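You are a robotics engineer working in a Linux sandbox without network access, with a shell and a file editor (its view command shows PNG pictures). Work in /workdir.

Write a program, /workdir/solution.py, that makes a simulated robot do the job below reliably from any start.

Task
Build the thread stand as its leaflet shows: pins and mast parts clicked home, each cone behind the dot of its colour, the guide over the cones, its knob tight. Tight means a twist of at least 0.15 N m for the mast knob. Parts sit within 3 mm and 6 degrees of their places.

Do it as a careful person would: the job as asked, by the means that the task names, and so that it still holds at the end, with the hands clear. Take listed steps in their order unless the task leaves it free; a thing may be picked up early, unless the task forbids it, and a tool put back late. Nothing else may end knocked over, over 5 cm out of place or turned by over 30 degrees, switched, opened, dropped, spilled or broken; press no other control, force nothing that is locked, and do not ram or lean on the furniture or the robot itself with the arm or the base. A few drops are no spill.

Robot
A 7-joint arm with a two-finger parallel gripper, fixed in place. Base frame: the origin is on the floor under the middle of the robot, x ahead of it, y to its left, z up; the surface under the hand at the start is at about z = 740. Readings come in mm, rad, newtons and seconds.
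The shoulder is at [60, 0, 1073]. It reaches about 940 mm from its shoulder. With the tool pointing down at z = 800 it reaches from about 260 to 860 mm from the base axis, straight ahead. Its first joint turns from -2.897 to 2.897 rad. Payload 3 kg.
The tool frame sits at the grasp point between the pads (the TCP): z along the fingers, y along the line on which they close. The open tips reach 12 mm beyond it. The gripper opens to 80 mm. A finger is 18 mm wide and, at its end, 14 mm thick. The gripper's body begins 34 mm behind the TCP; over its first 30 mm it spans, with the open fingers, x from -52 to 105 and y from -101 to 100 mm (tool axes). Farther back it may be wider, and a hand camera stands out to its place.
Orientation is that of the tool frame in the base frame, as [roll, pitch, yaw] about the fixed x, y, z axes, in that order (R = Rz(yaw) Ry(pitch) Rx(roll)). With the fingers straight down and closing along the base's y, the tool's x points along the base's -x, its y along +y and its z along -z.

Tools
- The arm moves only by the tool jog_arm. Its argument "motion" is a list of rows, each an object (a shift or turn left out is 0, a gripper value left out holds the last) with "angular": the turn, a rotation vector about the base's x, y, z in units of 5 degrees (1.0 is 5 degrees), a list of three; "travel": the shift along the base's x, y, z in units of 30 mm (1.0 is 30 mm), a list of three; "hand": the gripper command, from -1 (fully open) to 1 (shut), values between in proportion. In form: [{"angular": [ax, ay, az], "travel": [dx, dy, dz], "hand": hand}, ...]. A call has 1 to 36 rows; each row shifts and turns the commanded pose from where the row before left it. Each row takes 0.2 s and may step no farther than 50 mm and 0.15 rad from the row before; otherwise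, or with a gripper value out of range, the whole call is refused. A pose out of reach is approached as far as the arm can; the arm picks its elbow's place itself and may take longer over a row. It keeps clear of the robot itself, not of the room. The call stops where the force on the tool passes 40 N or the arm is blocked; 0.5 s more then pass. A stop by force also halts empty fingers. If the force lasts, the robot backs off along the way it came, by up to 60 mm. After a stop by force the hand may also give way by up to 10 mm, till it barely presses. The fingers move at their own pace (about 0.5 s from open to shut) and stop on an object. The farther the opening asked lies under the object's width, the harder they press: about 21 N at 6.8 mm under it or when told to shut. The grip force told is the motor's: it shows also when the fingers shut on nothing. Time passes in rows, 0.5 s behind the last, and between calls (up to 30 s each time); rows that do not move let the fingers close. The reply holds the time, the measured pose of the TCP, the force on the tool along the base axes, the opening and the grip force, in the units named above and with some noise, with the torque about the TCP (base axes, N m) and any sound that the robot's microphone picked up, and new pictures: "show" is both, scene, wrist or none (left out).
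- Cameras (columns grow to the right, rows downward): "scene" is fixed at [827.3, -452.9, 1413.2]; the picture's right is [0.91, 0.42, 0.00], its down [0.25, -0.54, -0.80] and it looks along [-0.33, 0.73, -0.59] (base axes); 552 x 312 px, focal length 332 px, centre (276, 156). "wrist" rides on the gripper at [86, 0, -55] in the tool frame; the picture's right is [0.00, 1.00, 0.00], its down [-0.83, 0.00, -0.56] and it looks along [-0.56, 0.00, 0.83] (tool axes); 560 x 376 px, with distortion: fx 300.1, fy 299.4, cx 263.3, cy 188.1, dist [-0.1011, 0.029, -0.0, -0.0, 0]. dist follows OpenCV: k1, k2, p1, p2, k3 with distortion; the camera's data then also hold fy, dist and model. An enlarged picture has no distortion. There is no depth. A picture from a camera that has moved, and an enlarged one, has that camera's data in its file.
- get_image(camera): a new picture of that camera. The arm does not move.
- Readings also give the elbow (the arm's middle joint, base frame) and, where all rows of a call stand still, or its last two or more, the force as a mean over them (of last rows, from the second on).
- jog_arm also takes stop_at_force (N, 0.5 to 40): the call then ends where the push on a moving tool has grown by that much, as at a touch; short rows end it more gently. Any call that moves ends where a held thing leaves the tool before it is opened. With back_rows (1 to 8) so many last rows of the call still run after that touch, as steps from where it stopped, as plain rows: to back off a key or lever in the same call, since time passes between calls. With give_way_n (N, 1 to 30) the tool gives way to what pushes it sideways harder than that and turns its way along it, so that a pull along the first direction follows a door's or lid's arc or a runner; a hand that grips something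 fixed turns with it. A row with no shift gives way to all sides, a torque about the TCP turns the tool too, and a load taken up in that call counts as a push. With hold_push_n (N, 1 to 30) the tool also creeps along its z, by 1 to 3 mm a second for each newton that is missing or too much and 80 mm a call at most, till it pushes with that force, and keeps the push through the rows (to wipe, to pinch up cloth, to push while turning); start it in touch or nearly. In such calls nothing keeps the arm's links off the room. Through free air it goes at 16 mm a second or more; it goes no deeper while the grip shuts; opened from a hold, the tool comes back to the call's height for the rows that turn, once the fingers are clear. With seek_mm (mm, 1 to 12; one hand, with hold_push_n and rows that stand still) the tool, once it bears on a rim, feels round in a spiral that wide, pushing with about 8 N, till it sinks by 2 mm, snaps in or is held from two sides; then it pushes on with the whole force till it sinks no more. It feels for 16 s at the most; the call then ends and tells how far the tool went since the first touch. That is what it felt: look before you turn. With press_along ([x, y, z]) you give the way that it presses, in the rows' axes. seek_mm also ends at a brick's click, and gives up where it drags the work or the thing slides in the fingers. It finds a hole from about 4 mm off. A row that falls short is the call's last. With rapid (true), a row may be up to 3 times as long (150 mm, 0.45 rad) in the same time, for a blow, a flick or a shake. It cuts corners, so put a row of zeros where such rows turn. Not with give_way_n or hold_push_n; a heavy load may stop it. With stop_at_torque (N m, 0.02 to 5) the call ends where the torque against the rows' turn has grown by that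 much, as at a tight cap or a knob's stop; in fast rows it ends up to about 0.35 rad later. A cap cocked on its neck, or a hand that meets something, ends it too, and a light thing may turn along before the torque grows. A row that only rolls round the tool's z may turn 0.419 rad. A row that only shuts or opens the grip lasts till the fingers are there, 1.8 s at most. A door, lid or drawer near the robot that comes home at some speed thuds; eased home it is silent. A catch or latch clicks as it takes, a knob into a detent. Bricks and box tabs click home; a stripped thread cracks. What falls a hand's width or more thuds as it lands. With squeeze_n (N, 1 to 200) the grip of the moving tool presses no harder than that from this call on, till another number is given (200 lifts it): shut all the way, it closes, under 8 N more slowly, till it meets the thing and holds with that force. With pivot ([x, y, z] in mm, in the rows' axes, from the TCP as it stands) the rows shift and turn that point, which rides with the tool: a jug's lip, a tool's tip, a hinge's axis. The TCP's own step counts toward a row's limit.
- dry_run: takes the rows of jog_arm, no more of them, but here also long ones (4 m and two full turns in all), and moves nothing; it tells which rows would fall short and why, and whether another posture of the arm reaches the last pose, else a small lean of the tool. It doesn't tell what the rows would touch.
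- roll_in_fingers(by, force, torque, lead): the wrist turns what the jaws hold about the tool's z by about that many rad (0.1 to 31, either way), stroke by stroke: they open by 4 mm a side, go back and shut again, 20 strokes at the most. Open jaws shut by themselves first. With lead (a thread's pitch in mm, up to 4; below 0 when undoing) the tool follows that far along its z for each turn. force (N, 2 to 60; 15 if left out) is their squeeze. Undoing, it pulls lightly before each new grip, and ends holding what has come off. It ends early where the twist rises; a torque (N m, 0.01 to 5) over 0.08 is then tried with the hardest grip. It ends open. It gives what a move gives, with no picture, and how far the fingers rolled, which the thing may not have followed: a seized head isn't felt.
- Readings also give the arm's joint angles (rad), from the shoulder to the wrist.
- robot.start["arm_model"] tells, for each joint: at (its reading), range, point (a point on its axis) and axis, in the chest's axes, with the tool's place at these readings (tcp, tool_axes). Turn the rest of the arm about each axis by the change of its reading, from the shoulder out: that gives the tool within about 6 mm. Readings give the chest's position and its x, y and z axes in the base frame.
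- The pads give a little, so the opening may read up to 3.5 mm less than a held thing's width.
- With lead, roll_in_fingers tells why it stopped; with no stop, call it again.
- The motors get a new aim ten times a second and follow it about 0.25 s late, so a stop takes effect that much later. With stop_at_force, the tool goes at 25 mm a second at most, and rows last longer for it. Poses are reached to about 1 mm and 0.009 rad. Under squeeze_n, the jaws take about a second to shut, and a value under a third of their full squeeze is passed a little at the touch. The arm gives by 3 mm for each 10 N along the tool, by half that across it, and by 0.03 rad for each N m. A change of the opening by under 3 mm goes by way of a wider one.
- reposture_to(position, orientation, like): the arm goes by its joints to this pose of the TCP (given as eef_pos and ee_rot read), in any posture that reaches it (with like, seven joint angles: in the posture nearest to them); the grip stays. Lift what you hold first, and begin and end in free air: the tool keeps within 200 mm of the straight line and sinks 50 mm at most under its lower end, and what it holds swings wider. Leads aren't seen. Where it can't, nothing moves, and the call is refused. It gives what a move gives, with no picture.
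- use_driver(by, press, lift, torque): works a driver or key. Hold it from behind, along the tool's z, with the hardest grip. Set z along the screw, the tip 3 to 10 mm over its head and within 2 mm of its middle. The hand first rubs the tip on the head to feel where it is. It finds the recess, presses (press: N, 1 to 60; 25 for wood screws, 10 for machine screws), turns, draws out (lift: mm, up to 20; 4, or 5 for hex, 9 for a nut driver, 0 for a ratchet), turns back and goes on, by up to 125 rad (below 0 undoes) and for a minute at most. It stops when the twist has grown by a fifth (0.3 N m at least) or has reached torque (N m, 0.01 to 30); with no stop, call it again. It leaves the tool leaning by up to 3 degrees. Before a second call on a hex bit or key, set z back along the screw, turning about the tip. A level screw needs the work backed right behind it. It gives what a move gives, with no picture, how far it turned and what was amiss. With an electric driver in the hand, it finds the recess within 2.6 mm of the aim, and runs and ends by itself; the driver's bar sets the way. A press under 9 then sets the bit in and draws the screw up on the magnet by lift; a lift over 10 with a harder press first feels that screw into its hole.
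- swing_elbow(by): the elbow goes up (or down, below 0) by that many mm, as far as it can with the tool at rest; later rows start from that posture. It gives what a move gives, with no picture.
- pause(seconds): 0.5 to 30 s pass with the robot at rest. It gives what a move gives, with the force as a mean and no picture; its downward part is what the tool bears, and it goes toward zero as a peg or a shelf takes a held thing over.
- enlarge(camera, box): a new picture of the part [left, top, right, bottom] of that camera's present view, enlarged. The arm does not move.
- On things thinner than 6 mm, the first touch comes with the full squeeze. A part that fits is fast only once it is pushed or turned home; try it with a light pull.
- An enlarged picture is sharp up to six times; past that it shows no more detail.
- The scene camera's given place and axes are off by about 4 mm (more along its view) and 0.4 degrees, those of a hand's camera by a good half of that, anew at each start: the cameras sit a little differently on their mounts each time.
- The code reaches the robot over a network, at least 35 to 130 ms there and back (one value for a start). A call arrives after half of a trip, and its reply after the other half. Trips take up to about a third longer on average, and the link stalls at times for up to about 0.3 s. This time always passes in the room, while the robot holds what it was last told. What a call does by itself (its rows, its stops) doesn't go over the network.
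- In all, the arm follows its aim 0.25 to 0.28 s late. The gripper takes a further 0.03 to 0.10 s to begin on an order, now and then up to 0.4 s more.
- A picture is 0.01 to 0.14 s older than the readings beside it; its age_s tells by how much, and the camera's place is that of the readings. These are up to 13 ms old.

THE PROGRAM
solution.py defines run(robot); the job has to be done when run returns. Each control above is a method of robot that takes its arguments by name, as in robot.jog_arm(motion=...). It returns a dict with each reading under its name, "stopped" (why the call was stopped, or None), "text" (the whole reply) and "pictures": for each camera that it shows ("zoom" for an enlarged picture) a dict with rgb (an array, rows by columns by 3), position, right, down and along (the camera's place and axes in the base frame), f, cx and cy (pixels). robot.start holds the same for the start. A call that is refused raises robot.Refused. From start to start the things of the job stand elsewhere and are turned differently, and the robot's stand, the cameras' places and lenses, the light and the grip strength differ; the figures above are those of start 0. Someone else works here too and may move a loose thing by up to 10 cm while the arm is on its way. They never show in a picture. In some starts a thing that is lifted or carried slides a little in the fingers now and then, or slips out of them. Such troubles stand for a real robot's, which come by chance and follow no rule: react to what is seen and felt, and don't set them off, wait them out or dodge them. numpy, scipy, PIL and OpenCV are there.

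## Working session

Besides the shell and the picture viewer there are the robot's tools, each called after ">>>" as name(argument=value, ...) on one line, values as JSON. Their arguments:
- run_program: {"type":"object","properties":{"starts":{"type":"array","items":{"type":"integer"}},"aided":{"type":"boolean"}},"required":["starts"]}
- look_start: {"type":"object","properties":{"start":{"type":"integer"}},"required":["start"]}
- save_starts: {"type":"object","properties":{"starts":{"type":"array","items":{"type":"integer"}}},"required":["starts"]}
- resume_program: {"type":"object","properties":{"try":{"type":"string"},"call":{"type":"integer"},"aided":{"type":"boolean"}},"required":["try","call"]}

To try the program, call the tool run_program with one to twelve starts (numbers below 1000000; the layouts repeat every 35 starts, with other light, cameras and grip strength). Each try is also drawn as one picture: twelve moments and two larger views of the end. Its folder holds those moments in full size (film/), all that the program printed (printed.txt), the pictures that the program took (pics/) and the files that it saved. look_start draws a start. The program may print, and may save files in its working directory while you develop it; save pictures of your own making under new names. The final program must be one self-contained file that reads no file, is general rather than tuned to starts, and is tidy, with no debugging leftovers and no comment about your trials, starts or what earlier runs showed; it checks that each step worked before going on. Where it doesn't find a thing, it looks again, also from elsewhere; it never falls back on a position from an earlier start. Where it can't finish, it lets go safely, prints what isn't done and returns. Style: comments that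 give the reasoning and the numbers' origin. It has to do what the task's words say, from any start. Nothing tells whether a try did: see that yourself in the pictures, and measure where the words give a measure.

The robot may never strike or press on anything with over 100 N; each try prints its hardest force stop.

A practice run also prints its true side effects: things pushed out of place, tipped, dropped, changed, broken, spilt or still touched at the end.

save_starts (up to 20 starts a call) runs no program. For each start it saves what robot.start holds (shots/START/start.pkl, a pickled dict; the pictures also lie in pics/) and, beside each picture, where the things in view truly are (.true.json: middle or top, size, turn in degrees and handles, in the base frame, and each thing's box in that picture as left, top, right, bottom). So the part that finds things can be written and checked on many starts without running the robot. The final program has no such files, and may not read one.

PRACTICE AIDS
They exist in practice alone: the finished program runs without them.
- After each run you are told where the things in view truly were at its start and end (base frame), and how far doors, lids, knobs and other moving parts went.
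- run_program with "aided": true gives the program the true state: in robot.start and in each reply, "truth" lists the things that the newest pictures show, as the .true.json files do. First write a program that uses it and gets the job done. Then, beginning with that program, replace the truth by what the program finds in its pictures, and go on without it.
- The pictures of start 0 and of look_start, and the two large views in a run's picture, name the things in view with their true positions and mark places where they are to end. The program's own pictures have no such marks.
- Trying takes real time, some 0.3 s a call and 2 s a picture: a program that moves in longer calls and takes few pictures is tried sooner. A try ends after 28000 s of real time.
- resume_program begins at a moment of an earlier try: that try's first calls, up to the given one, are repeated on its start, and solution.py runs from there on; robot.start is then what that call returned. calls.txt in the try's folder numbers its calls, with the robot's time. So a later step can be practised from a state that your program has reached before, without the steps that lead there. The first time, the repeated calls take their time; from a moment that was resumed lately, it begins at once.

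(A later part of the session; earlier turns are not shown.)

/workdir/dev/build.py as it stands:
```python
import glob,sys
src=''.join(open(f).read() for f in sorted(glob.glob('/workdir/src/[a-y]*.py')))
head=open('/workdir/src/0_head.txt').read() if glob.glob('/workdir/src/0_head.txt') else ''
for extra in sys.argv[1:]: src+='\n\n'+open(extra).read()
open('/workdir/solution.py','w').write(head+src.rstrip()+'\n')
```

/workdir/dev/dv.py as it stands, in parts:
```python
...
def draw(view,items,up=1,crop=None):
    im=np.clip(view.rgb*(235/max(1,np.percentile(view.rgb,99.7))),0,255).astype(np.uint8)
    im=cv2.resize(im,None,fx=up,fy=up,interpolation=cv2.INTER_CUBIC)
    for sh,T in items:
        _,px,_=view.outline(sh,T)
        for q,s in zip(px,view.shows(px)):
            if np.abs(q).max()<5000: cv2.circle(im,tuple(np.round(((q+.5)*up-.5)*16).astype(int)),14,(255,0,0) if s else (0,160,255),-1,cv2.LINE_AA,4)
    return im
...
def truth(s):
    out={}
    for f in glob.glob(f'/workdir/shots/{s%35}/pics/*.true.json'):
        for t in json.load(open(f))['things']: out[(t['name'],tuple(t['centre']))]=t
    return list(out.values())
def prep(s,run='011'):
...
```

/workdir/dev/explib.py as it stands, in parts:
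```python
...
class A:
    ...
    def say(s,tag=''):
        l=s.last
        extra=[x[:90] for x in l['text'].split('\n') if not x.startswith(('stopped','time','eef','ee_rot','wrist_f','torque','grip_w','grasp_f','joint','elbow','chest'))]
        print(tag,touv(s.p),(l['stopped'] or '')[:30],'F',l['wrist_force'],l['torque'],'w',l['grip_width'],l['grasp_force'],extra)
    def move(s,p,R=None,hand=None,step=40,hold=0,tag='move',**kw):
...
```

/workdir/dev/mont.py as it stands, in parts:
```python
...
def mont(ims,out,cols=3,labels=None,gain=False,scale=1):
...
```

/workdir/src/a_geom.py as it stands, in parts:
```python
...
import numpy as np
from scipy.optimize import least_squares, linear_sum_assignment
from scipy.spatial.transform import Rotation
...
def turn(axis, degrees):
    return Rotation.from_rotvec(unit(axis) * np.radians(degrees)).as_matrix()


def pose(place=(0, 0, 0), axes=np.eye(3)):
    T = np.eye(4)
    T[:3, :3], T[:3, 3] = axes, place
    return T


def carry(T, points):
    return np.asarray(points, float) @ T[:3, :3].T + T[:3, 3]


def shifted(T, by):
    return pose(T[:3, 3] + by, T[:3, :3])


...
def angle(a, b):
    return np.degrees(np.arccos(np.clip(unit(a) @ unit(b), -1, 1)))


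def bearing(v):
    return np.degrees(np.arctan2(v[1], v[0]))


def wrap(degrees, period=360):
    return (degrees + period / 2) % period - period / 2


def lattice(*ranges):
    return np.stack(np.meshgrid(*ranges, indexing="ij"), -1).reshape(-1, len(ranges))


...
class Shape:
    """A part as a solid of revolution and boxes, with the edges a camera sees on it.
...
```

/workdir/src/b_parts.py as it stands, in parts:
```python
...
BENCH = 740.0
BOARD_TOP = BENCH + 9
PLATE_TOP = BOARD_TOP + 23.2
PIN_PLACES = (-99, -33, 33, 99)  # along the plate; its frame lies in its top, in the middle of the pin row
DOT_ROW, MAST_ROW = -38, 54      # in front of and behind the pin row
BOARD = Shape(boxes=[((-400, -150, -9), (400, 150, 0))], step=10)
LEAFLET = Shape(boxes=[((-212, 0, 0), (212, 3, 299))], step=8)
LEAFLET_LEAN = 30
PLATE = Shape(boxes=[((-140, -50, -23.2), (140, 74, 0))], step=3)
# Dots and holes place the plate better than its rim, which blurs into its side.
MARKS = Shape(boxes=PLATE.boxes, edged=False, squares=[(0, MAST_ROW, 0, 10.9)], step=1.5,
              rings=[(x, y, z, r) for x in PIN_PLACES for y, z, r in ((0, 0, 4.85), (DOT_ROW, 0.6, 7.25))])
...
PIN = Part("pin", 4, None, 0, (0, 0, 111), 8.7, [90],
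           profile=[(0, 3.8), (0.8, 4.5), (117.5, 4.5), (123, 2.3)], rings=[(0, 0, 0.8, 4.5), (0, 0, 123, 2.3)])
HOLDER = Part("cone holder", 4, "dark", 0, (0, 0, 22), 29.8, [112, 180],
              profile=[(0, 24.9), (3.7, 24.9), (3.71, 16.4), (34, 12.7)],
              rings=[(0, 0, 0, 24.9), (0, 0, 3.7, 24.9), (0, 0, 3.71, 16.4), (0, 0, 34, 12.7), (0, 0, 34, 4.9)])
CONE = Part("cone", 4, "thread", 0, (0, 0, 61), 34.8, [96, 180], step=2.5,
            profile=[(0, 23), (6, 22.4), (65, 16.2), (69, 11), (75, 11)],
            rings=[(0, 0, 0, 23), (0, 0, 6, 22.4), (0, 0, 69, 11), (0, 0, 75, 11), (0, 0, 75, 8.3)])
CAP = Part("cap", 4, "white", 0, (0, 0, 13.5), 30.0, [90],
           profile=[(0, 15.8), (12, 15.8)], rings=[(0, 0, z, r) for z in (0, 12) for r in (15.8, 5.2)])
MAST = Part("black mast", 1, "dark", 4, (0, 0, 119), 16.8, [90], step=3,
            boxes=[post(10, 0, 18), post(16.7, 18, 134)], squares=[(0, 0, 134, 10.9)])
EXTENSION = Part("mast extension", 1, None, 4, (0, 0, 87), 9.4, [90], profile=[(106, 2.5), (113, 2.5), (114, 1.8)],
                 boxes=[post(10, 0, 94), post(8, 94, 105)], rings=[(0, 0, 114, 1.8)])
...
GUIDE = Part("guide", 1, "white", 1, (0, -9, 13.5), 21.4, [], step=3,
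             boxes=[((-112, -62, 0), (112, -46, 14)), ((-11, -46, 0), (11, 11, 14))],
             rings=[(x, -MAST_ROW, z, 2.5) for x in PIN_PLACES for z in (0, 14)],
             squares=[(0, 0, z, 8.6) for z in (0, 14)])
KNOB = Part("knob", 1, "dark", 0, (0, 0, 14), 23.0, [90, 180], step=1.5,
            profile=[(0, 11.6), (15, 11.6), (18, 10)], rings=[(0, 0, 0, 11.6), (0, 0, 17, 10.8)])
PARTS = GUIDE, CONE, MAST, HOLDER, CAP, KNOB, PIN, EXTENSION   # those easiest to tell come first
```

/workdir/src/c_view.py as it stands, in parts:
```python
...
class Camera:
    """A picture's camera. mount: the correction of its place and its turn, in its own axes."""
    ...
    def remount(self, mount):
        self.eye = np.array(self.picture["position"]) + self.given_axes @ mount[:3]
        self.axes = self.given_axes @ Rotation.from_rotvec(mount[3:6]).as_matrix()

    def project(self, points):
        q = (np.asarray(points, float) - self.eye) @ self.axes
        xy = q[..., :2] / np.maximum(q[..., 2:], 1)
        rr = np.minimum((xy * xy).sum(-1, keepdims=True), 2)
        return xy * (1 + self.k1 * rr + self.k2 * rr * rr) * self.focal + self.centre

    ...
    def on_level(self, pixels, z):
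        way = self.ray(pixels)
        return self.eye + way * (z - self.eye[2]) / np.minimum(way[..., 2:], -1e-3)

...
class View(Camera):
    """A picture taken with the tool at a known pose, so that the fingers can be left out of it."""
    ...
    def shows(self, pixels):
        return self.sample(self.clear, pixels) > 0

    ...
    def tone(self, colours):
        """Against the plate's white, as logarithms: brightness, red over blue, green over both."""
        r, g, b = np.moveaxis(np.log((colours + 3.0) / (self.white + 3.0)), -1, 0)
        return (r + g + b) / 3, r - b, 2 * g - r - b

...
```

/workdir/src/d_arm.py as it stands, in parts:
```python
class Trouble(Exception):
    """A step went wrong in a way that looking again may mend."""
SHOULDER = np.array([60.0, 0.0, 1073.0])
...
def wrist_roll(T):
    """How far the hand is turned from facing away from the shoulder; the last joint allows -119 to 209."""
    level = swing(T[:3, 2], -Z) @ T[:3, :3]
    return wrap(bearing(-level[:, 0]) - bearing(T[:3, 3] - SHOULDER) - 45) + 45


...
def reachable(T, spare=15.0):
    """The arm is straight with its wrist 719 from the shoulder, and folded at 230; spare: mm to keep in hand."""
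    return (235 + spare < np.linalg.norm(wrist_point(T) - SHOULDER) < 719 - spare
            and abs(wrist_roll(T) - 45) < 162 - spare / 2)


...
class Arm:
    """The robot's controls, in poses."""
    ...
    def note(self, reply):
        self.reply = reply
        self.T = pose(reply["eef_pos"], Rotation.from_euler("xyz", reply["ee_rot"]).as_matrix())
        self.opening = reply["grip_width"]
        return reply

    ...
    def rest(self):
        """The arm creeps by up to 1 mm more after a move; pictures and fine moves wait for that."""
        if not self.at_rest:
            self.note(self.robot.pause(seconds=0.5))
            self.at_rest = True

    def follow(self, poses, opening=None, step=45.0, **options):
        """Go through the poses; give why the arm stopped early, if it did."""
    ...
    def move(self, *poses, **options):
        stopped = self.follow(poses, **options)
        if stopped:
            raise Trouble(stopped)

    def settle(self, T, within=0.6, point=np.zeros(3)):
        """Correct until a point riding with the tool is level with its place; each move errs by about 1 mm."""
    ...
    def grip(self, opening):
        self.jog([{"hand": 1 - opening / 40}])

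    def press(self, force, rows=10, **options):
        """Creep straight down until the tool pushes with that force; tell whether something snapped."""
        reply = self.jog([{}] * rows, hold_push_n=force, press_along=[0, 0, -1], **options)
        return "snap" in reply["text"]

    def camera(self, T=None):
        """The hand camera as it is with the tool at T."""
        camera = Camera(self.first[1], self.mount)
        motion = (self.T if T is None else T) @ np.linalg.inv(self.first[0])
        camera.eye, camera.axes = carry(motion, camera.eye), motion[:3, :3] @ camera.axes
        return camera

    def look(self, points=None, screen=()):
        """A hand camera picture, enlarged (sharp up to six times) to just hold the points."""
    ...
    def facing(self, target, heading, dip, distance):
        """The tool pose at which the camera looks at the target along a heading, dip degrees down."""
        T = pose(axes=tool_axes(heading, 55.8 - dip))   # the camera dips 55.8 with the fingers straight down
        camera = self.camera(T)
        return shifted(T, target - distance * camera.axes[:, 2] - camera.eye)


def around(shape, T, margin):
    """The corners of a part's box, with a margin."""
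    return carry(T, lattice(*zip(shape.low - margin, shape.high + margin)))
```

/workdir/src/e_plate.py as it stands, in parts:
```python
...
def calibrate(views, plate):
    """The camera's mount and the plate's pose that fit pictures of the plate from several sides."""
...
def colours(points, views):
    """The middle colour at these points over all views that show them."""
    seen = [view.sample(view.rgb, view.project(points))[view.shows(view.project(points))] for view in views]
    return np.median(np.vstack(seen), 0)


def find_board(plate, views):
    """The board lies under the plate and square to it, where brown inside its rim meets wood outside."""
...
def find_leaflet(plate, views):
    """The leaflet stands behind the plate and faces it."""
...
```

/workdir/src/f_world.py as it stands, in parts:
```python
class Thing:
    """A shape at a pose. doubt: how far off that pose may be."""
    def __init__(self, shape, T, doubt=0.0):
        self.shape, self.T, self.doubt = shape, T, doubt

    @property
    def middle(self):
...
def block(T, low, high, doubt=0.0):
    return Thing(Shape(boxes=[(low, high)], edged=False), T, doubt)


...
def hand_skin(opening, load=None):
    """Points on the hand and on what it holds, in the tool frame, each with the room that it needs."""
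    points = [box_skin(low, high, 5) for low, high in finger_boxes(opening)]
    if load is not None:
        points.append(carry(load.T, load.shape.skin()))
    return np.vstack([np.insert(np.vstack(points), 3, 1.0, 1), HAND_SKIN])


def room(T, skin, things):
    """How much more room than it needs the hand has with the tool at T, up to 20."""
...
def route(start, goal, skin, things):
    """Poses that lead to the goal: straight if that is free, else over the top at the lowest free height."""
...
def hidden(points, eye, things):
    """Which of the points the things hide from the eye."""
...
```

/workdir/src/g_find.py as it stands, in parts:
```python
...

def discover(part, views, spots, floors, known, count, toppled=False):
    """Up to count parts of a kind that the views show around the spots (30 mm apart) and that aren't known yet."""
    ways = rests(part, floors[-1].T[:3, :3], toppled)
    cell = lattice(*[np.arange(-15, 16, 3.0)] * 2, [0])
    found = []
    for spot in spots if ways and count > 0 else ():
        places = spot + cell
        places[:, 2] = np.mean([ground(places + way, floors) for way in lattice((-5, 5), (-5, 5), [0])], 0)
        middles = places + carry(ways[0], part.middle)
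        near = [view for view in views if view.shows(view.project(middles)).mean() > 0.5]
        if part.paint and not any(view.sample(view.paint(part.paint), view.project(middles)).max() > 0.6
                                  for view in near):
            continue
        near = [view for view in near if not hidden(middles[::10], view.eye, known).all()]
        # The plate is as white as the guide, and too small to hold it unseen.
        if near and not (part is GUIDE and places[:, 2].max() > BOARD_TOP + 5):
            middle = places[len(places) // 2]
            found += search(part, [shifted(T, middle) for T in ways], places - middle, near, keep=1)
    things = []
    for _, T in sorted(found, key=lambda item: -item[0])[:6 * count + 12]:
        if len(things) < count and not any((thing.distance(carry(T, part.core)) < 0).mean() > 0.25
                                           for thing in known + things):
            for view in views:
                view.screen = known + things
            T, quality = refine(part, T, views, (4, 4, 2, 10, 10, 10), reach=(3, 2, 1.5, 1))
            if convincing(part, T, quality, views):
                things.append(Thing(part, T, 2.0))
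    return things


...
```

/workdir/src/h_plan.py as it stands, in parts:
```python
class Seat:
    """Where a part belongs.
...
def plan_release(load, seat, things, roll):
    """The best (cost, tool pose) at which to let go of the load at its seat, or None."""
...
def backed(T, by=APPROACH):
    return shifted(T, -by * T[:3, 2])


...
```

```bash
cd /workdir; python3 - <<'E'
s=open('src/b_parts.py').read()
s=s.replace('''PLATE = Shape(boxes=[((-140, -50, -23.2), (140, 74, 0))], step=3)
''','').replace("MARKS = Shape(boxes=PLATE.boxes,","PLATE = Shape(boxes=[((-140, -50, -23.2), (140, 74, 0))],")
open('src/b_parts.py','w').write(s)
E
sed -i 's/MARKS/PLATE/g' src/e_plate.py dev/dv.py; sed -i 's/, linear_sum_assignment//' src/a_geom.py
cat > src/j_bench.py <<'E'
class Bench:
    """What is known of the things on the bench, and the looking that keeps it true."""

    def __init__(self, arm):
        self.arm = arm
        self.plate = self.board = None
        self.floors = [block(pose(Z * BENCH), (-2000, -2000, -99), (2000, 2000, 0))]
        self.fixed, self.loose, self.built = [], [], []
        self.dots = []
        self.load = None    # what the fingers hold, in the tool frame

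    def things(self, but=None):
        return [thing for thing in self.floors + self.fixed + self.loose + self.built if thing is not but]

    def bounds(self):
        """Walls may stand at the bench's ends: the hand goes no farther along it than the kit makes it."""
        places = [carry(np.linalg.inv(self.plate.T), thing.middle)[0] for thing in self.loose] + [-410, 440]
        return [block(self.plate.T, (-2000, -900, -99), (min(places) - 120, 900, 900)),
                block(self.plate.T, (max(places) + 120, -900, -99), (2000, 900, 900))]

    def travel(self, goal, opening=None):
        skin = hand_skin(max(self.arm.opening, opening or 0), self.load)
        way = route(self.arm.T, goal, skin, self.things() + self.bounds())
        if way is None:
            raise Trouble("no free way")
        self.arm.move(*way, opening=opening)

    def go_see(self, points, distance, dip, apart=()):
        """Take the camera to where it sees the points well, along a line apart from the given ones."""
        arm, target = self.arm, points.mean(0)
        options = []
        for heading, steep in lattice(range(0, 360, 15), range(dip - 32, min(dip + 17, 90), 8)):
            T = arm.facing(target, heading, steep, distance)
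            if reachable(T):
                eye = arm.camera(T).eye
                options.append((abs(steep - dip) + 0.06 * abs(wrist_roll(T) - wrist_roll(arm.T))
                                + 80 * hidden(points, eye, self.fixed + self.built + self.floors[2:]).mean()
                                + sum(max(0, 40 - angle(target - eye, line)) for line in apart), T))
        # The hand keeps over the tallest loose part, wherever that may have been put.
        cover = block(pose(Z * (BOARD_TOP + MAST.height)), (-2000, -2000, -99), (2000, 2000, 0))
        obstacles, skin = self.things() + self.bounds() + [cover], hand_skin(80)
        failures = 0
        for _, T in sorted(options, key=lambda option: option[0]):
            if failures < 4 and room(T, skin, obstacles) > 5:
                try:
                    return self.travel(T, opening=80)
                except Trouble:
                    failures += 1
        raise Trouble("no place to look from")

    def look_at(self, thing, margin=14):
        return self.arm.look(around(thing.shape, thing.T, margin), self.things(but=thing))

    def find_plate(self):
        """Sweep the hand camera round, starting where the scene camera is aimed."""
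        arm = self.arm
        scene = Camera(arm.robot.start["pictures"]["scene"], np.zeros(6))
        aim = bearing(scene.on_level(scene.size / 2, BENCH) - SHOULDER)
        arm.move(shifted(arm.T, Z * max(0, BENCH + 320 - arm.place[2])))
        for by, radius in [(by, radius) for radius in (570, 450, 660) for by in (0, -30, 30, -60, 60)]:
            T = arm.facing(SHOULDER * (1, 1, 0) + turn(Z, aim + by) @ X * radius + Z * PLATE_TOP, aim + by, 70, 410)
            if reachable(T):
                arm.move(T)
                view = arm.look()
                plate = find_plate(view)
                if plate is not None:
                    return plate, view
        raise Trouble("the base plate is not to be seen")

    def overview(self, dip=80):
        """Wide pictures of the whole bench within reach."""
        views = []
        for x, y in ((-130, -90), (-370, -90), (-370, 130), (-130, 130), (130, 130), (390, 130), (390, -90), (130, -90)):
            try:
                self.go_see(carry(self.plate.T, [(x, y, -20)]), 400, dip)
                views.append(self.arm.look())
            except Trouble:
                continue
        return views

    def survey(self):
        """Find the plate, true the camera on it, then find everything else."""
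        arm = self.arm
        T, first = self.find_plate()
        self.plate = Thing(PLATE, T)
        close = []
        for by, dip, distance in ((0, 88, 260), (55, 60, 300), (0, 48, 330), (-55, 60, 300)):
            goal = arm.facing(T[:3, 3], bearing(T[:3, 1]) + by, dip, distance)
            if reachable(goal, 5) and not arm.follow([goal]):
                close.append(arm.look(around(PLATE, T, 5)))
        # Until the leaflet is placed, the hand keeps above its height behind the plate.
        self.fixed = [block(T, (-900, 130, -99), (900, 900, 235))]
        views = [first] + self.overview()
        marks = carry(T, PLATE.creases[:, :3])
        arm.mount, T = calibrate(close + [view for view in views if view.shows(view.project(marks)).mean() > 0.8], T)
        arm.white = colours(carry(T, lattice(np.arange(-120, 121, 20), [25], [0])), views)
        for view in views:
            view.remount(arm.mount)
            view.white = arm.white
        self.dots = [hue(carry(T, lattice(x + np.arange(-3, 4), [DOT_ROW], [0])), views) for x in PIN_PLACES]
        self.plate, self.board = Thing(PLATE, T), Thing(BOARD, find_board(T, views))
        self.floors += [self.board, self.plate]
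        self.fixed = [Thing(LEAFLET, find_leaflet(T, views), 8.0)]
        self.take_stock(views, self.spots(), [part for part in PARTS if part.paint])
        # Steel is faint from afar; it stands in racks by the black mast.
        for mast in [thing for thing in self.loose if thing.shape is MAST]:
            self.look_around(mast.middle, [PIN, EXTENSION])
        if any(self.missing(part) for part in PARTS):
            self.take_stock(views + self.overview(dip=64), self.spots(), PARTS)

    def spots(self, centre=None, radius=0.0):
        spots = carry(self.plate.T, lattice(np.arange(-570, 601, 30.0), np.arange(-220, 350, 30.0), [0]))
        return spots if centre is None else spots[np.linalg.norm((spots - centre)[:, :2], axis=1) < radius]

    def missing(self, part):
        return part.count - sum(thing.shape is part for thing in self.loose + self.built)

    def take_stock(self, views, spots, parts, toppled=False):
        """Add the parts that are missing from the books and show in these views."""
        for part in parts:
            for thing in discover(part, views, spots, self.floors, self.things(), self.missing(part), toppled):
                self.loose.append(thing)
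                if part is CONE:
                    thing.hue = hue(carry(thing.T, part.core), views)
                if part in (PIN, MAST, EXTENSION) and not toppled:
                    # Its stretch of rack, 21 high; the stretches of neighbours join up.
                    foot = pose(np.r_[thing.T[:2, 3], BOARD_TOP], self.plate.T[:3, :3])
                    self.fixed.append(block(foot, (-36, -16, 0), (36, 16, 21), 1.0))

    def look_around(self, centre, parts, toppled=False):
        """Look at a stretch of bench from three sides, for parts that are missing."""
        centre = np.r_[centre[:2], BOARD_TOP + 30]
        views = []
        for dip in (80, 56, 56):
            self.go_see(centre[None], 310, dip, [centre - view.eye for view in views])
            views.append(self.arm.look())
        self.take_stock(views, self.spots(centre, 190), parts)
        if toppled:
            self.take_stock(views, self.spots(centre, 190), parts, toppled)

    def hunt(self, part, last_seen):
        """Look for a part that has gone: near where it was, then all over the bench."""
        if last_seen is not None:
            self.look_around(last_seen, [part], toppled=True)
        if self.missing(part):
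            views = self.overview(dip=72)
            for toppled in (False, True):
                self.take_stock(views, self.spots(), [part], toppled)


E
cat >> src/e_plate.py <<'E'
def hue(points, views):
    _, red, green = views[0].tone(colours(points, views))
    return bearing((red, green))


E
cat > src/k_job.py <<'E'
class Job:
    """Takes the parts one by one and seats them."""

    def __init__(self, robot):
        self.arm = Arm(robot)
        self.bench = Bench(self.arm)
        self.last_seen = None   # where to look first for a part that has gone
        self.avoid = []         # grasps that have failed on the present part

    def plan(self, thing, seat):
        bench = self.bench
        others = [other for other in bench.things(but=thing) + bench.bounds() if other not in bench.floors[:2]]
        return plan_grasp(thing, seat, bench.floors, others, wrist_roll(self.arm.T), self.avoid)

    def confirm(self, thing, views):
        """Bring a loose part's pose up to date; strike it from the books if it isn't there any more."""
        T = locate(thing, views[-1:])
        if T is not None and len(views) > 1:
            both = locate(Thing(thing.shape, T), views, span=2)
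            T = both if both is not None and np.linalg.norm(both[:3, 3] - T[:3, 3]) < 3 else T
        if T is None:
            self.bench.loose.remove(thing)
            raise Trouble(f"the {thing.shape.name} is not where it was")
        thing.T = T

    def fetch(self, thing, seat, plan):
        """Look at the part from two sides, take it and lift it clear."""
        arm, bench, part = self.arm, self.bench, thing.shape
        self.last_seen = thing.middle
        bench.go_see(carry(thing.T, part.core), 270, 64, [thing.middle - arm.camera(backed(plan[0])).eye])
        views = [bench.look_at(thing)]
        for _ in range(4):
            self.confirm(thing, views)
            plan = self.plan(thing, seat)
            if plan is None:
                raise Trouble(f"the {part.name} can't be taken where it is")
            T, opening = plan
            if len(views) > 1 and np.linalg.norm(backed(T)[:3, 3] - arm.place) < 12 \
                    and abs(wrist_roll(T) - wrist_roll(arm.T)) < 20:
                break
            bench.travel(backed(T), opening)
            views = [views[0], bench.look_at(thing)]
        else:
            raise Trouble(f"the {part.name} gives no steady picture")
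        self.avoid.append(T)
        arm.move(backed(T, 32), opening=opening, step=12)
        arm.settle(backed(T, 32), 1.0)
        if arm.follow([T], step=8, stop_at_force=8):
            arm.move(backed(T), step=15)
            raise Trouble(f"the fingers met something at the {part.name}")
        arm.settle(T)
        load = Thing(part, np.linalg.inv(arm.T) @ thing.T)
        load.hue = thing.hue
        arm.grip(0)
        if abs(arm.opening - part.width) > 4:
            arm.grip(opening)
            arm.move(backed(T), step=15)
            raise Trouble(f"the fingers missed the {part.name}")
        bench.loose.remove(thing)
        bench.load = load
        # Out of a rack, which is 21 deep, the way is along the part.
        arm.move(shifted(arm.T, 40 * (thing.T[:3, 2] if thing.T[2, 2] > 0.99 else Z)), step=10)
        self.check_hold()

    def check_hold(self, *views):
        """See how the part sits in the fingers by now."""
        arm, load = self.arm, self.bench.load
        view = arm.look(around(load.shape, arm.T @ load.T, 12))
        T = held(load, arm.T, [view, *views])
        if T is not None:
            load.T = T
        elif abs(arm.opening - load.shape.width) > 4:
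            raise Trouble(f"the {load.shape.name} has left the fingers")

    def line_up(self, seat, gaps):
        """Bring the load over its seat, looking at both at each gap; give the tool pose for letting go."""
        arm, bench, load = self.arm, self.bench, self.bench.load
        plan = plan_release(load, seat, bench.things() + bench.bounds(), wrist_roll(arm.T))
        if plan is None:
            raise Trouble(f"the {load.shape.name} can't be seated the way it is held")
        end = np.linalg.inv(seat.T) @ plan[1] @ load.T

        def tool(gap=None):
            place = end if gap is None else pose(Z * (seat.depth + gap), end[:3, :3])
            return seat.T @ place @ np.linalg.inv(load.T)

        bench.travel(tool(gaps[0]))
        for gap in gaps:
            arm.settle(tool(gap), 1.5, load.T[:3, 3])
            mouth = carry(seat.T, lattice((-16, 16), (-16, 16), seat.depth + np.array([-22, gap + 10])))
            view = arm.look(mouth, bench.things(but=seat.on))
            self.check_hold(view)
            view.screen.append(Thing(load.shape, arm.T @ load.T))
            if seat.on is not bench.board:
                T, quality = refine(seat.on.shape, seat.on.T, [view], (1.5, 1.5, 0.05, 0.1, 0.1, 0.1),
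                                    reach=(2.5, 1.5, 1, 0.7, 0.5))
                if quality > 0.45:
                    seat.on.T = T
        arm.settle(tool(4), 0.4 if seat.push else 0.7, load.T[:3, 3])
        return tool()

    def above(self, seat):
        """How far the load's foot is above its final height."""
        return (self.arm.T @ self.bench.load.T)[2, 3] - seat.T[2, 3]

    def slide_on(self, seat):
        """Lower a part over its pin, as far as the hand has room."""
        arm = self.arm
        end = shifted(self.line_up(seat, [25]), 1.5 * Z)
        if arm.follow([end], step=8, stop_at_force=10) and arm.place[2] > end[2, 3] + 8:
            raise Trouble("it doesn't go over its pin")

    def push_in(self, seat, feel):
        """Touch lightly; only a part that has gone in is pushed home."""
        arm, part = self.arm, self.bench.load.shape
        self.line_up(seat, [25, 6])
        snapped = arm.press(4)
        if self.above(seat) > seat.depth - 4 and feel:
            snapped = arm.press(8, rows=36, seek_mm=4)
        if self.above(seat) > seat.depth - 4:
            raise Trouble("it stands on the rim")
        snapped = arm.press(seat.push) or snapped
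        if part is GUIDE:
            if self.above(seat) > 3 and feel:
                arm.press(8, rows=36, seek_mm=2)
            if self.above(seat) > 3:
                raise Trouble("it doesn't go over the square")
        elif not snapped:
            snapped = arm.press(seat.push + 6)
            if not snapped:
                raise Trouble("it didn't click")

    def screw_on(self, seat):
        """Set the knob on its stud and turn it until the twist is well over the 0.15 N m asked for."""
        arm = self.arm
        self.line_up(seat, [25, 6])
        arm.press(4)
        if abs(self.above(seat) - seat.depth) > 3.5:
            raise Trouble("it missed its stud")
        self.bench.load = None
        for _ in range(8):
            # The stud is 5 thick, an M5 with a pitch of 0.8.
            reply = arm.note(arm.robot.roll_in_fingers(by=31, force=20, torque=0.25, lead=0.8))
            if "torque asked for" in (reply["stopped"] or ""):
                return
        raise Trouble("it doesn't get tight")

    def let_go(self, part, clear):
        """Open just enough and rise until the fingertips are over that height."""
        arm = self.arm
        self.bench.load = None
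        arm.grip(part.width + 10)
        arm.move(shifted(arm.T, Z * max(10, clear + 30 - arm.place[2])), step=15)

    def seated(self, thing):
        """Whether the pictures show the part in its place; a second look is from elsewhere."""
        bench, lines = self.bench, []
        for _ in range(3):
            view = bench.look_at(thing)
            T = locate(thing, [view], span=3)
            if T is not None and np.linalg.norm(T[:3, 3] - thing.T[:3, 3]) < 3 and angle(T[:3, 2], Z) < 9:
                return True
            lines.append(thing.middle - view.eye)
            if len(lines) < 3:
                bench.go_see(carry(thing.T, thing.shape.core), 270, 48, lines)
        return False

    def choose(self, part, seat, colour):
        """A loose part of that kind that can be taken, and how."""
        bench = self.bench
        for again in (False, True):
            if again:
                bench.hunt(part, self.last_seen)
            things = [thing for thing in bench.loose
                      if thing.shape is part and (colour is None or abs(wrap(thing.hue - colour)) < 28)]
            for thing in sorted(things, key=lambda thing: np.linalg.norm(thing.middle - SHOULDER)):
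                plan = self.plan(thing, seat)
                if plan:
                    return thing, plan
        raise Trouble(f"no {part.name} found that can be taken")

    def recover(self, part):
        """After trouble: rise, and find out whether the part is still in the fingers."""
        arm, bench = self.arm, self.bench
        arm.at_rest = False
        arm.rest()
        if bench.load is not None and abs(arm.opening - part.width) > 4:
            bench.load, self.last_seen = None, arm.place
        if bench.load is None:
            arm.grip(part.width + 10)
        arm.follow([shifted(arm.T, 35 * Z)], step=10)
        if bench.load is None and bench.missing(part):
            bench.hunt(part, self.last_seen)

    def fit(self, part, seat, colour=None):
        """Get a part of that kind onto the seat; give it as built."""
        bench = self.bench
        self.avoid, tries = [], 0
        for _ in range(7):
            try:
                if bench.load is None:
                    thing, plan = self.choose(part, seat, colour)
                    self.fetch(thing, seat, plan)
                tries += 1
                if part is KNOB:
                    self.screw_on(seat)
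                elif seat.push:
                    self.push_in(seat, feel=tries > 1)
                else:
                    self.slide_on(seat)
                thing = Thing(part, seat.T, 0.5)
                self.last_seen = thing.middle
                self.let_go(part, seat.T[2, 3] + max(part.height, seat.depth))
                bench.built.append(thing)
                if self.seated(thing):
                    return thing
                bench.built.remove(thing)
                raise Trouble("it doesn't show in its place")
            except Trouble as trouble:
                print(f"{part.name}: {trouble}")
                self.recover(part)
        raise Trouble(f"the {part.name} could not be seated")

    def build(self):
        """The leaflet's steps in its order. The depths were measured by touch and in pictures."""
        bench = self.bench
        bench.survey()
        pins = [self.fit(PIN, Seat(bench.plate, (x, 0, -17.3), 17.3, push=14)) for x in PIN_PLACES]
        for pin in pins:
            self.fit(HOLDER, Seat(pin, 17.3 * Z, 105.7, fall=66))
        for pin, colour in zip(pins, bench.dots):
            self.fit(CONE, Seat(pin, 21.5 * Z, 101.5, fall=27), colour)
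        for pin in pins:
            self.fit(CAP, Seat(pin, 96.5 * Z, 26.5, fall=3))
        mast = self.fit(MAST, Seat(bench.plate, (0, MAST_ROW, -18), 18, push=16))
        extension = self.fit(EXTENSION, Seat(mast, 114 * Z, 20, push=16))
        self.fit(GUIDE, Seat(extension, 94.3 * Z, 19.7, push=6))
        self.fit(KNOB, Seat(extension, 108.3 * Z, 5.7, push=4))


def run(robot):
    job = Job(robot)
    try:
        job.build()
        print("The thread stand is built.")
    except Trouble as trouble:
        print("Not done:", trouble)
E
python3 - <<'E'
s=open('/workdir/src/f_world.py').read()
s=s.replace('''        self.shape, self.T, self.doubt = shape, T, doubt
''','''        self.shape, self.T, self.doubt = shape, T, doubt
        self.hue = None    # of a cone's thread
''')
open('/workdir/src/f_world.py','w').write(s)
E
cat > dev/hooks.py <<'E'
# ---- development logging ----
import pickle, time as _time, traceback
_LOG=[]; _PICS={}; _JOB=[None]
np.set_printoptions(precision=1,suppress=True,linewidth=200)
def _pv(v):
    k=id(v.picture)
    if k not in _PICS:
        p=dict(v.picture); p['rgb']=cv2.imencode('.png',np.ascontiguousarray(v.rgb))[1]
        _PICS[k]=(len(_PICS),p,cv2.imencode('.png',v.clear)[1],v.picture)
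    return dict(pic=_PICS[k][0],eye=v.eye,axes=v.axes,white=v.white,screen=[_pt(t) for t in v.screen])
def _name(sh):
    for n in 'PIN HOLDER CONE CAP MAST EXTENSION GUIDE KNOB PLATE BOARD LEAFLET'.split():
        if globals()[n] is sh: return n
    return sh.boxes[0]
def _pt(t): return (_name(t.shape),t.T.copy(),t.doubt,t.hue)
def _say(*a): print('  [%d %.0fs]'%(_N[0],_JOB[0].arm.reply['time']),*a)
def _rel(p): return carry(np.linalg.inv(_JOB[0].bench.plate.T),p)
_N=[0]; _Q=[0]
_refine=refine
def refine(shape,T,views,slack,**k):
    r=_refine(shape,T,views,slack,**k); _Q.append(r[1])
    if slack[2]==0.05:
        _LOG.append(dict(k='target',n=_N[0],shape=_name(shape),T0=T.copy(),T=r[0],q=r[1],views=[_pv(v) for v in views]))
        _say('target',len(_LOG)-1,_name(shape),r[0][:3,3]-T[:3,3],'q%.2f'%r[1])
    return r
_locate=locate
def locate(thing,views,**k):
    _Q[:]=[0]; T=_locate(thing,views,**k)
    _LOG.append(dict(k='locate',n=_N[0],shape=_name(thing.shape),T0=thing.T.copy(),T=T,q=max(_Q),views=[_pv(v) for v in views]))
    _say('locate',len(_LOG)-1,_name(thing.shape),len(views),'q%.2f'%max(_Q),*(('NONE',) if T is None else (_rel(T[:3,3]),'d',T[:3,3]-thing.T[:3,3],'tilt %.1f'%angle(T[:3,2],Z))))
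    return T
_held=held
def held(load,tool,views):
    _Q[:]=[0]; T=_held(load,tool,views)
    _LOG.append(dict(k='held',n=_N[0],shape=_name(load.shape),T0=load.T.copy(),T=T,tool=tool.copy(),q=list(_Q),views=[_pv(v) for v in views]))
    _say('held',len(_LOG)-1,np.round(np.array(_Q[1:])*100),*(('NONE',) if T is None else ('foot',T[:3,3],'d',T[:3,3]-load.T[:3,3],'turn %.1f'%angle(T[:3,2],load.T[:3,2]))),'w%.1f'%_JOB[0].arm.opening)
    return T
_discover=discover
def discover(part,views,spots,floors,known,count,toppled=False):
    t=_time.time(); kn=[_pt(x) for x in known]; r=_discover(part,views,spots,floors,known,count,toppled)
    if count>0:
        _LOG.append(dict(k='discover',n=_N[0],shape=_name(part),views=[_pv(v) for v in views],spots=spots,floors=[_pt(x) for x in floors],known=kn,count=count,toppled=toppled,found=[_pt(x) for x in r]))
        _say('discover',len(_LOG)-1,part.name,toppled,'%d/%d'%(len(r),count),[(*_rel(x.middle).round().astype(int).tolist(),round(angle(x.T[:3,2],Z))) for x in r],'%.0fs'%(_time.time()-t))
    return r
_plan_grasp=plan_grasp
def plan_grasp(thing,seat,floors,others,roll,avoid=()):
    t=_time.time(); r=_plan_grasp(thing,seat,floors,others,roll,avoid)
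    _LOG.append(dict(k='plan',n=_N[0],thing=_pt(thing),seat=(_pt(seat.on),seat.offset,seat.depth,seat.push,seat.fall),floors=[_pt(x) for x in floors],others=[_pt(x) for x in others],roll=roll,r=r))
    _say('plan',len(_LOG)-1,thing.shape.name,*(('NONE',) if not r else ('roll %.0f tilt %.0f pitch %.0f open %.0f'%(wrist_roll(r[0]),angle(r[0][:3,2],-Z),angle(r[0][:3,2],-thing.T[:3,2]),r[1]),)),'%.1fs'%(_time.time()-t))
    return r
_press=Arm.press
def _p(self,force,**k):
    r=_press(self,force,**k); L=_JOB[0].bench.load
    _say('press',force,k,'snap' if r else '','foot',_rel((self.T@L.T)[:3,3]),'F',np.array(self.reply['wrist_force']),self.reply['stopped'] or '')
    return r
Arm.press=_p
class _Robot:
    def __init__(s,r): s._r=r; s.start=r.start; s.Refused=r.Refused
    def __getattr__(s,n):
        f=getattr(s._r,n)
        def g(**k):
            r=f(**k); _N[0]+=1
            t=r.get('text','')
            if r.get('stopped') or 'heard' in t:
                _say('!',n,r.get('stopped'),t[t.find('heard'):][:60].split('\n')[0] if 'heard' in t else '','at',np.array(r.get('eef_pos',[])),'F',np.array(r.get('wrist_force',[])),'w',r.get('grip_width'))
            return r
        return g
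_init=Job.__init__
def _i(self,robot): _init(self,robot); _JOB[0]=self
Job.__init__=_i
_fit=Job.fit
def _f(self,part,seat,colour=None):
    print('==',part.name,colour if colour is None else round(colour),'cpu %.0f'%_time.process_time()); r=_fit(self,part,seat,colour)
    if STOP_AFTER and len(self.bench.built)>=STOP_AFTER: raise Trouble('dev stop')
    return r
Job.fit=_f
STOP_AFTER=0
_run=run
def run(robot):
    try: _run(_Robot(robot))
    except Exception: traceback.print_exc(); print(traceback.format_exc())
    j=_JOB[0]
    pickle.dump(dict(log=_LOG,pics={i:(p,c) for i,p,c,_ in _PICS.values()},mount=j.arm.mount,plate=j.bench.plate and j.bench.plate.T,things=[_pt(t) for t in j.bench.things()]),open('log.pkl','wb'))
E
cat >> dev/dv.py <<'E'
def ut(t):
    n,T,d,h=t; th=Thing(globals()[n] if isinstance(n,str) else Shape(boxes=[n],edged=False),T,d); th.hue=h; return th
class Run:
    def __init__(s,name):
        s.__dict__.update(pickle.load(open(glob.glob(f'/workdir/runs/{name}/log.pkl')[0],'rb')))
    def view(s,d):
        p,c=s.pics[d['pic']]; p=dict(p); p['rgb']=cv2.imdecode(p['rgb'],1)
        v=View(p,np.zeros(6)); v.eye,v.axes,v.white=d['eye'],d['axes'],d['white']; v.clear=cv2.imdecode(c,0); v.screen=[ut(t) for t in d['screen']]
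        return v
    def views(s,i): return [s.view(d) for d in s.log[i]['views']]
    def ims(s,i,up=1):
        e=s.log[i]; sh=globals()[e['shape']]
        if e['k']=='discover': return [draw(v,[(sh,t[1]) for t in e['found']],up) for v in s.views(i)]
        T=e['T'] if e['T'] is not None else e['T0']
        if e['k']=='held': T=e['tool']@T
        return [draw(v,[(sh,T)],up) for v in s.views(i)]
def show(name,idx,cols=3,scale=1):
    R=Run(name); ims=[];lab=[]
    for i in idx:
        x=R.ims(i); ims+=x; lab+=['%d %s %s'%(i,R.log[i]['k'],'NONE' if R.log[i].get('T',0) is None else '')]*len(x)
    mont(ims,'/workdir/pics/a.png',cols,lab,scale=scale)
E
python3 dev/build.py dev/hooks.py; python3 -c "import solution"
cat > /tmp/b.py <<'E'
exec(open('/workdir/dev/dv.py').read())
for s in map(int,sys.argv[1:]):
    P,views,cal=prep(s); I=np.linalg.inv(P)
    class A: pass
    b=Bench(A()); b.plate=Thing(PLATE,P); b.board=Thing(BOARD,find_board(P,views)); b.floors+=[b.board,b.plate]; b.fixed=[Thing(LEAFLET,find_leaflet(P,views),8)]
    out=f'{s} board {(I@b.board.T)[:2,3]} dots {np.array([hue(carry(P, lattice(x + np.arange(-3, 4), [DOT_ROW], [0])), views) for x in PIN_PLACES]).round()}'
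    for part in PARTS:
        t=time.time(); b.take_stock(views,b.spots(),[part]); out+=' %s:%d(%.0fs)'%(part.name[-6:],b.missing(part),time.time()-t)
    tr=truth(s); bad=[]
    for x in tr:
        d=min(np.linalg.norm(th.middle-x['centre']) for th in b.loose)
        if d>3.5: bad.append((x['name'],round(d)))
    print(out,np.round([th.hue for th in b.loose if th.hue]),bad,flush=True)
    pickle.dump([(th.shape.name,th.T,th.hue) for th in b.loose]+[('plate',P,0),('board',b.board.T,0),('leaflet',b.fixed[0].T,0)],open(f'/tmp/scene{s}.pkl','wb'))
E
export OMP_NUM_THREADS=1; python3 /tmp/b.py 2 4 5 7 9 10 > /tmp/o1 2>&1 & python3 /tmp/b.py 11 13 15 16 17 19 > /tmp/o2 2>&1; wait; cat /tmp/o1 /tmp/o2
```

```text
Still running in the background as job /tmp/bash_jobs.1000/0fb24762ca80 (pid 2737).
```

```bash
cd /workdir; cat /tmp/o1 /tmp/o2; ps aux | grep b.py | head; cat /tmp/bash_jobs.1000/0fb24762ca80/rc 2>/dev/null; ls src dev
```

```text
2 board [  0.69 -42.47] dots [  38.  100.  -45. -170.] guide:0(106s) cone:0(2s) k mast:0(2s) holder:0(4s) cap:0(8s) knob:0(4s) pin:0(4s) ension:0(21s) [  37.  -46. -165.  100.] [('spool pin', 49)]
4 board [  0.57 -42.74] dots [  39.   96.  -43. -165.] guide:0(115s) cone:0(2s) k mast:0(3s) holder:0(4s) cap:0(7s) knob:0(3s) pin:0(5s) ension:1(21s) [  37.  -43. -168.   93.] []
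5 board [  1.93 -42.6 ] dots [  38.  101.  -45. -167.] guide:0(85s) cone:0(1s) k mast:0(3s) holder:0(5s) cap:0(8s) knob:0(5s) pin:0(4s) ension:1(24s) [  34.  -47. -170.   99.] [('spool pin', 50)]
7 board [  0.43 -42.9 ] dots [  39.  100.  -44. -167.] guide:0(100s) cone:0(1s) k mast:0(2s) holder:0(4s) cap:0(6s) knob:0(3s) pin:0(5s) ension:1(19s) [  35.  -45. -165.   96.] [('spool pin', 50)]
9 board [  0.29 -42.8 ] dots [  39.   99.  -44. -168.] guide:0(123s) cone:0(2s) k mast:0(3s) holder:0(5s) cap:0(9s) knob:0(4s) pin:0(5s) ension:0(23s) [ -46.   35. -170.   96.] []
10 board [  1.07 -42.84] dots [  40.   99.  -47. -171.] guide:0(134s) cone:0(2s) k mast:0(4s) holder:0(6s) cap:0(10s) knob:0(5s) pin:0(4s) ension:1(23s) [  38.  -47.   99. -169.] [('cone holder', 5)]
11 board [  0.95 -43.02] dots [  38.  101.  -46. -166.] guide:0(93s) cone:0(2s) k mast:0(3s) holder:0(5s) cap:0(8s) knob:0(3s) pin:0(4s) ension:1(22s) [  33.  -44. -165.   93.] []
13 board [  0.68 -42.59] dots [  40.   99.  -44. -163.] guide:0(84s) cone:0(2s) k mast:0(3s) holder:0(6s) cap:0(8s) knob:0(4s) pin:0(4s) ension:1(23s) [  33.  -45. -169.   96.] [('spool pin', 50)]
15 board [  0.43 -42.84] dots [  38.  103.  -48. -170.] guide:0(108s) cone:0(1s) k mast:0(3s) holder:0(5s) cap:0(9s) knob:0(5s) pin:0(4s) ension:0(22s) [  35.  -48. -167.   97.] [('spool cap', 105), ('cone holder', 5), ('spool pin', 50)]
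16 board [  0.2  -42.65] dots [  39.   98.  -44. -167.] guide:0(118s) cone:0(1s) k mast:0(2s) holder:0(3s) cap:0(6s) knob:0(3s) pin:0(5s) ension:1(18s) [ -45.   36. -169.   96.] []
17 board [  0.64 -42.93] dots [  39.   99.  -47. -173.] guide:0(99s) cone:0(1s) k mast:0(3s) holder:0(5s) cap:0(8s) knob:0(5s) pin:0(5s) ension:0(25s) [ -47.   31.   96. -164.] [('cone holder', 6), ('spool pin', 49)]
19 board [  0.23 -42.8 ] dots [  40.   99.  -45. -171.] guide:0(126s) cone:0(2s) k mast:0(3s) holder:0(5s) cap:0(9s) knob:0(5s) pin:0(5s) ension:0(24s) [  36.  -44. -167.  100.] [('spool pin', 51), ('spool pin', 50)]
agent     2883  0.0  0.0   4320  2656 ?        S    20:54   0:00 grep b.py
0
dev:
build.py
cam0.py
collect.py
dims.py
dv.py
explib.py
hooks.py
mont.py

src:
a_geom.py
b_parts.py
c_view.py
d_arm.py
e_plate.py
f_world.py
g_find.py
h_plan.py
j_bench.py
k_job.py
```

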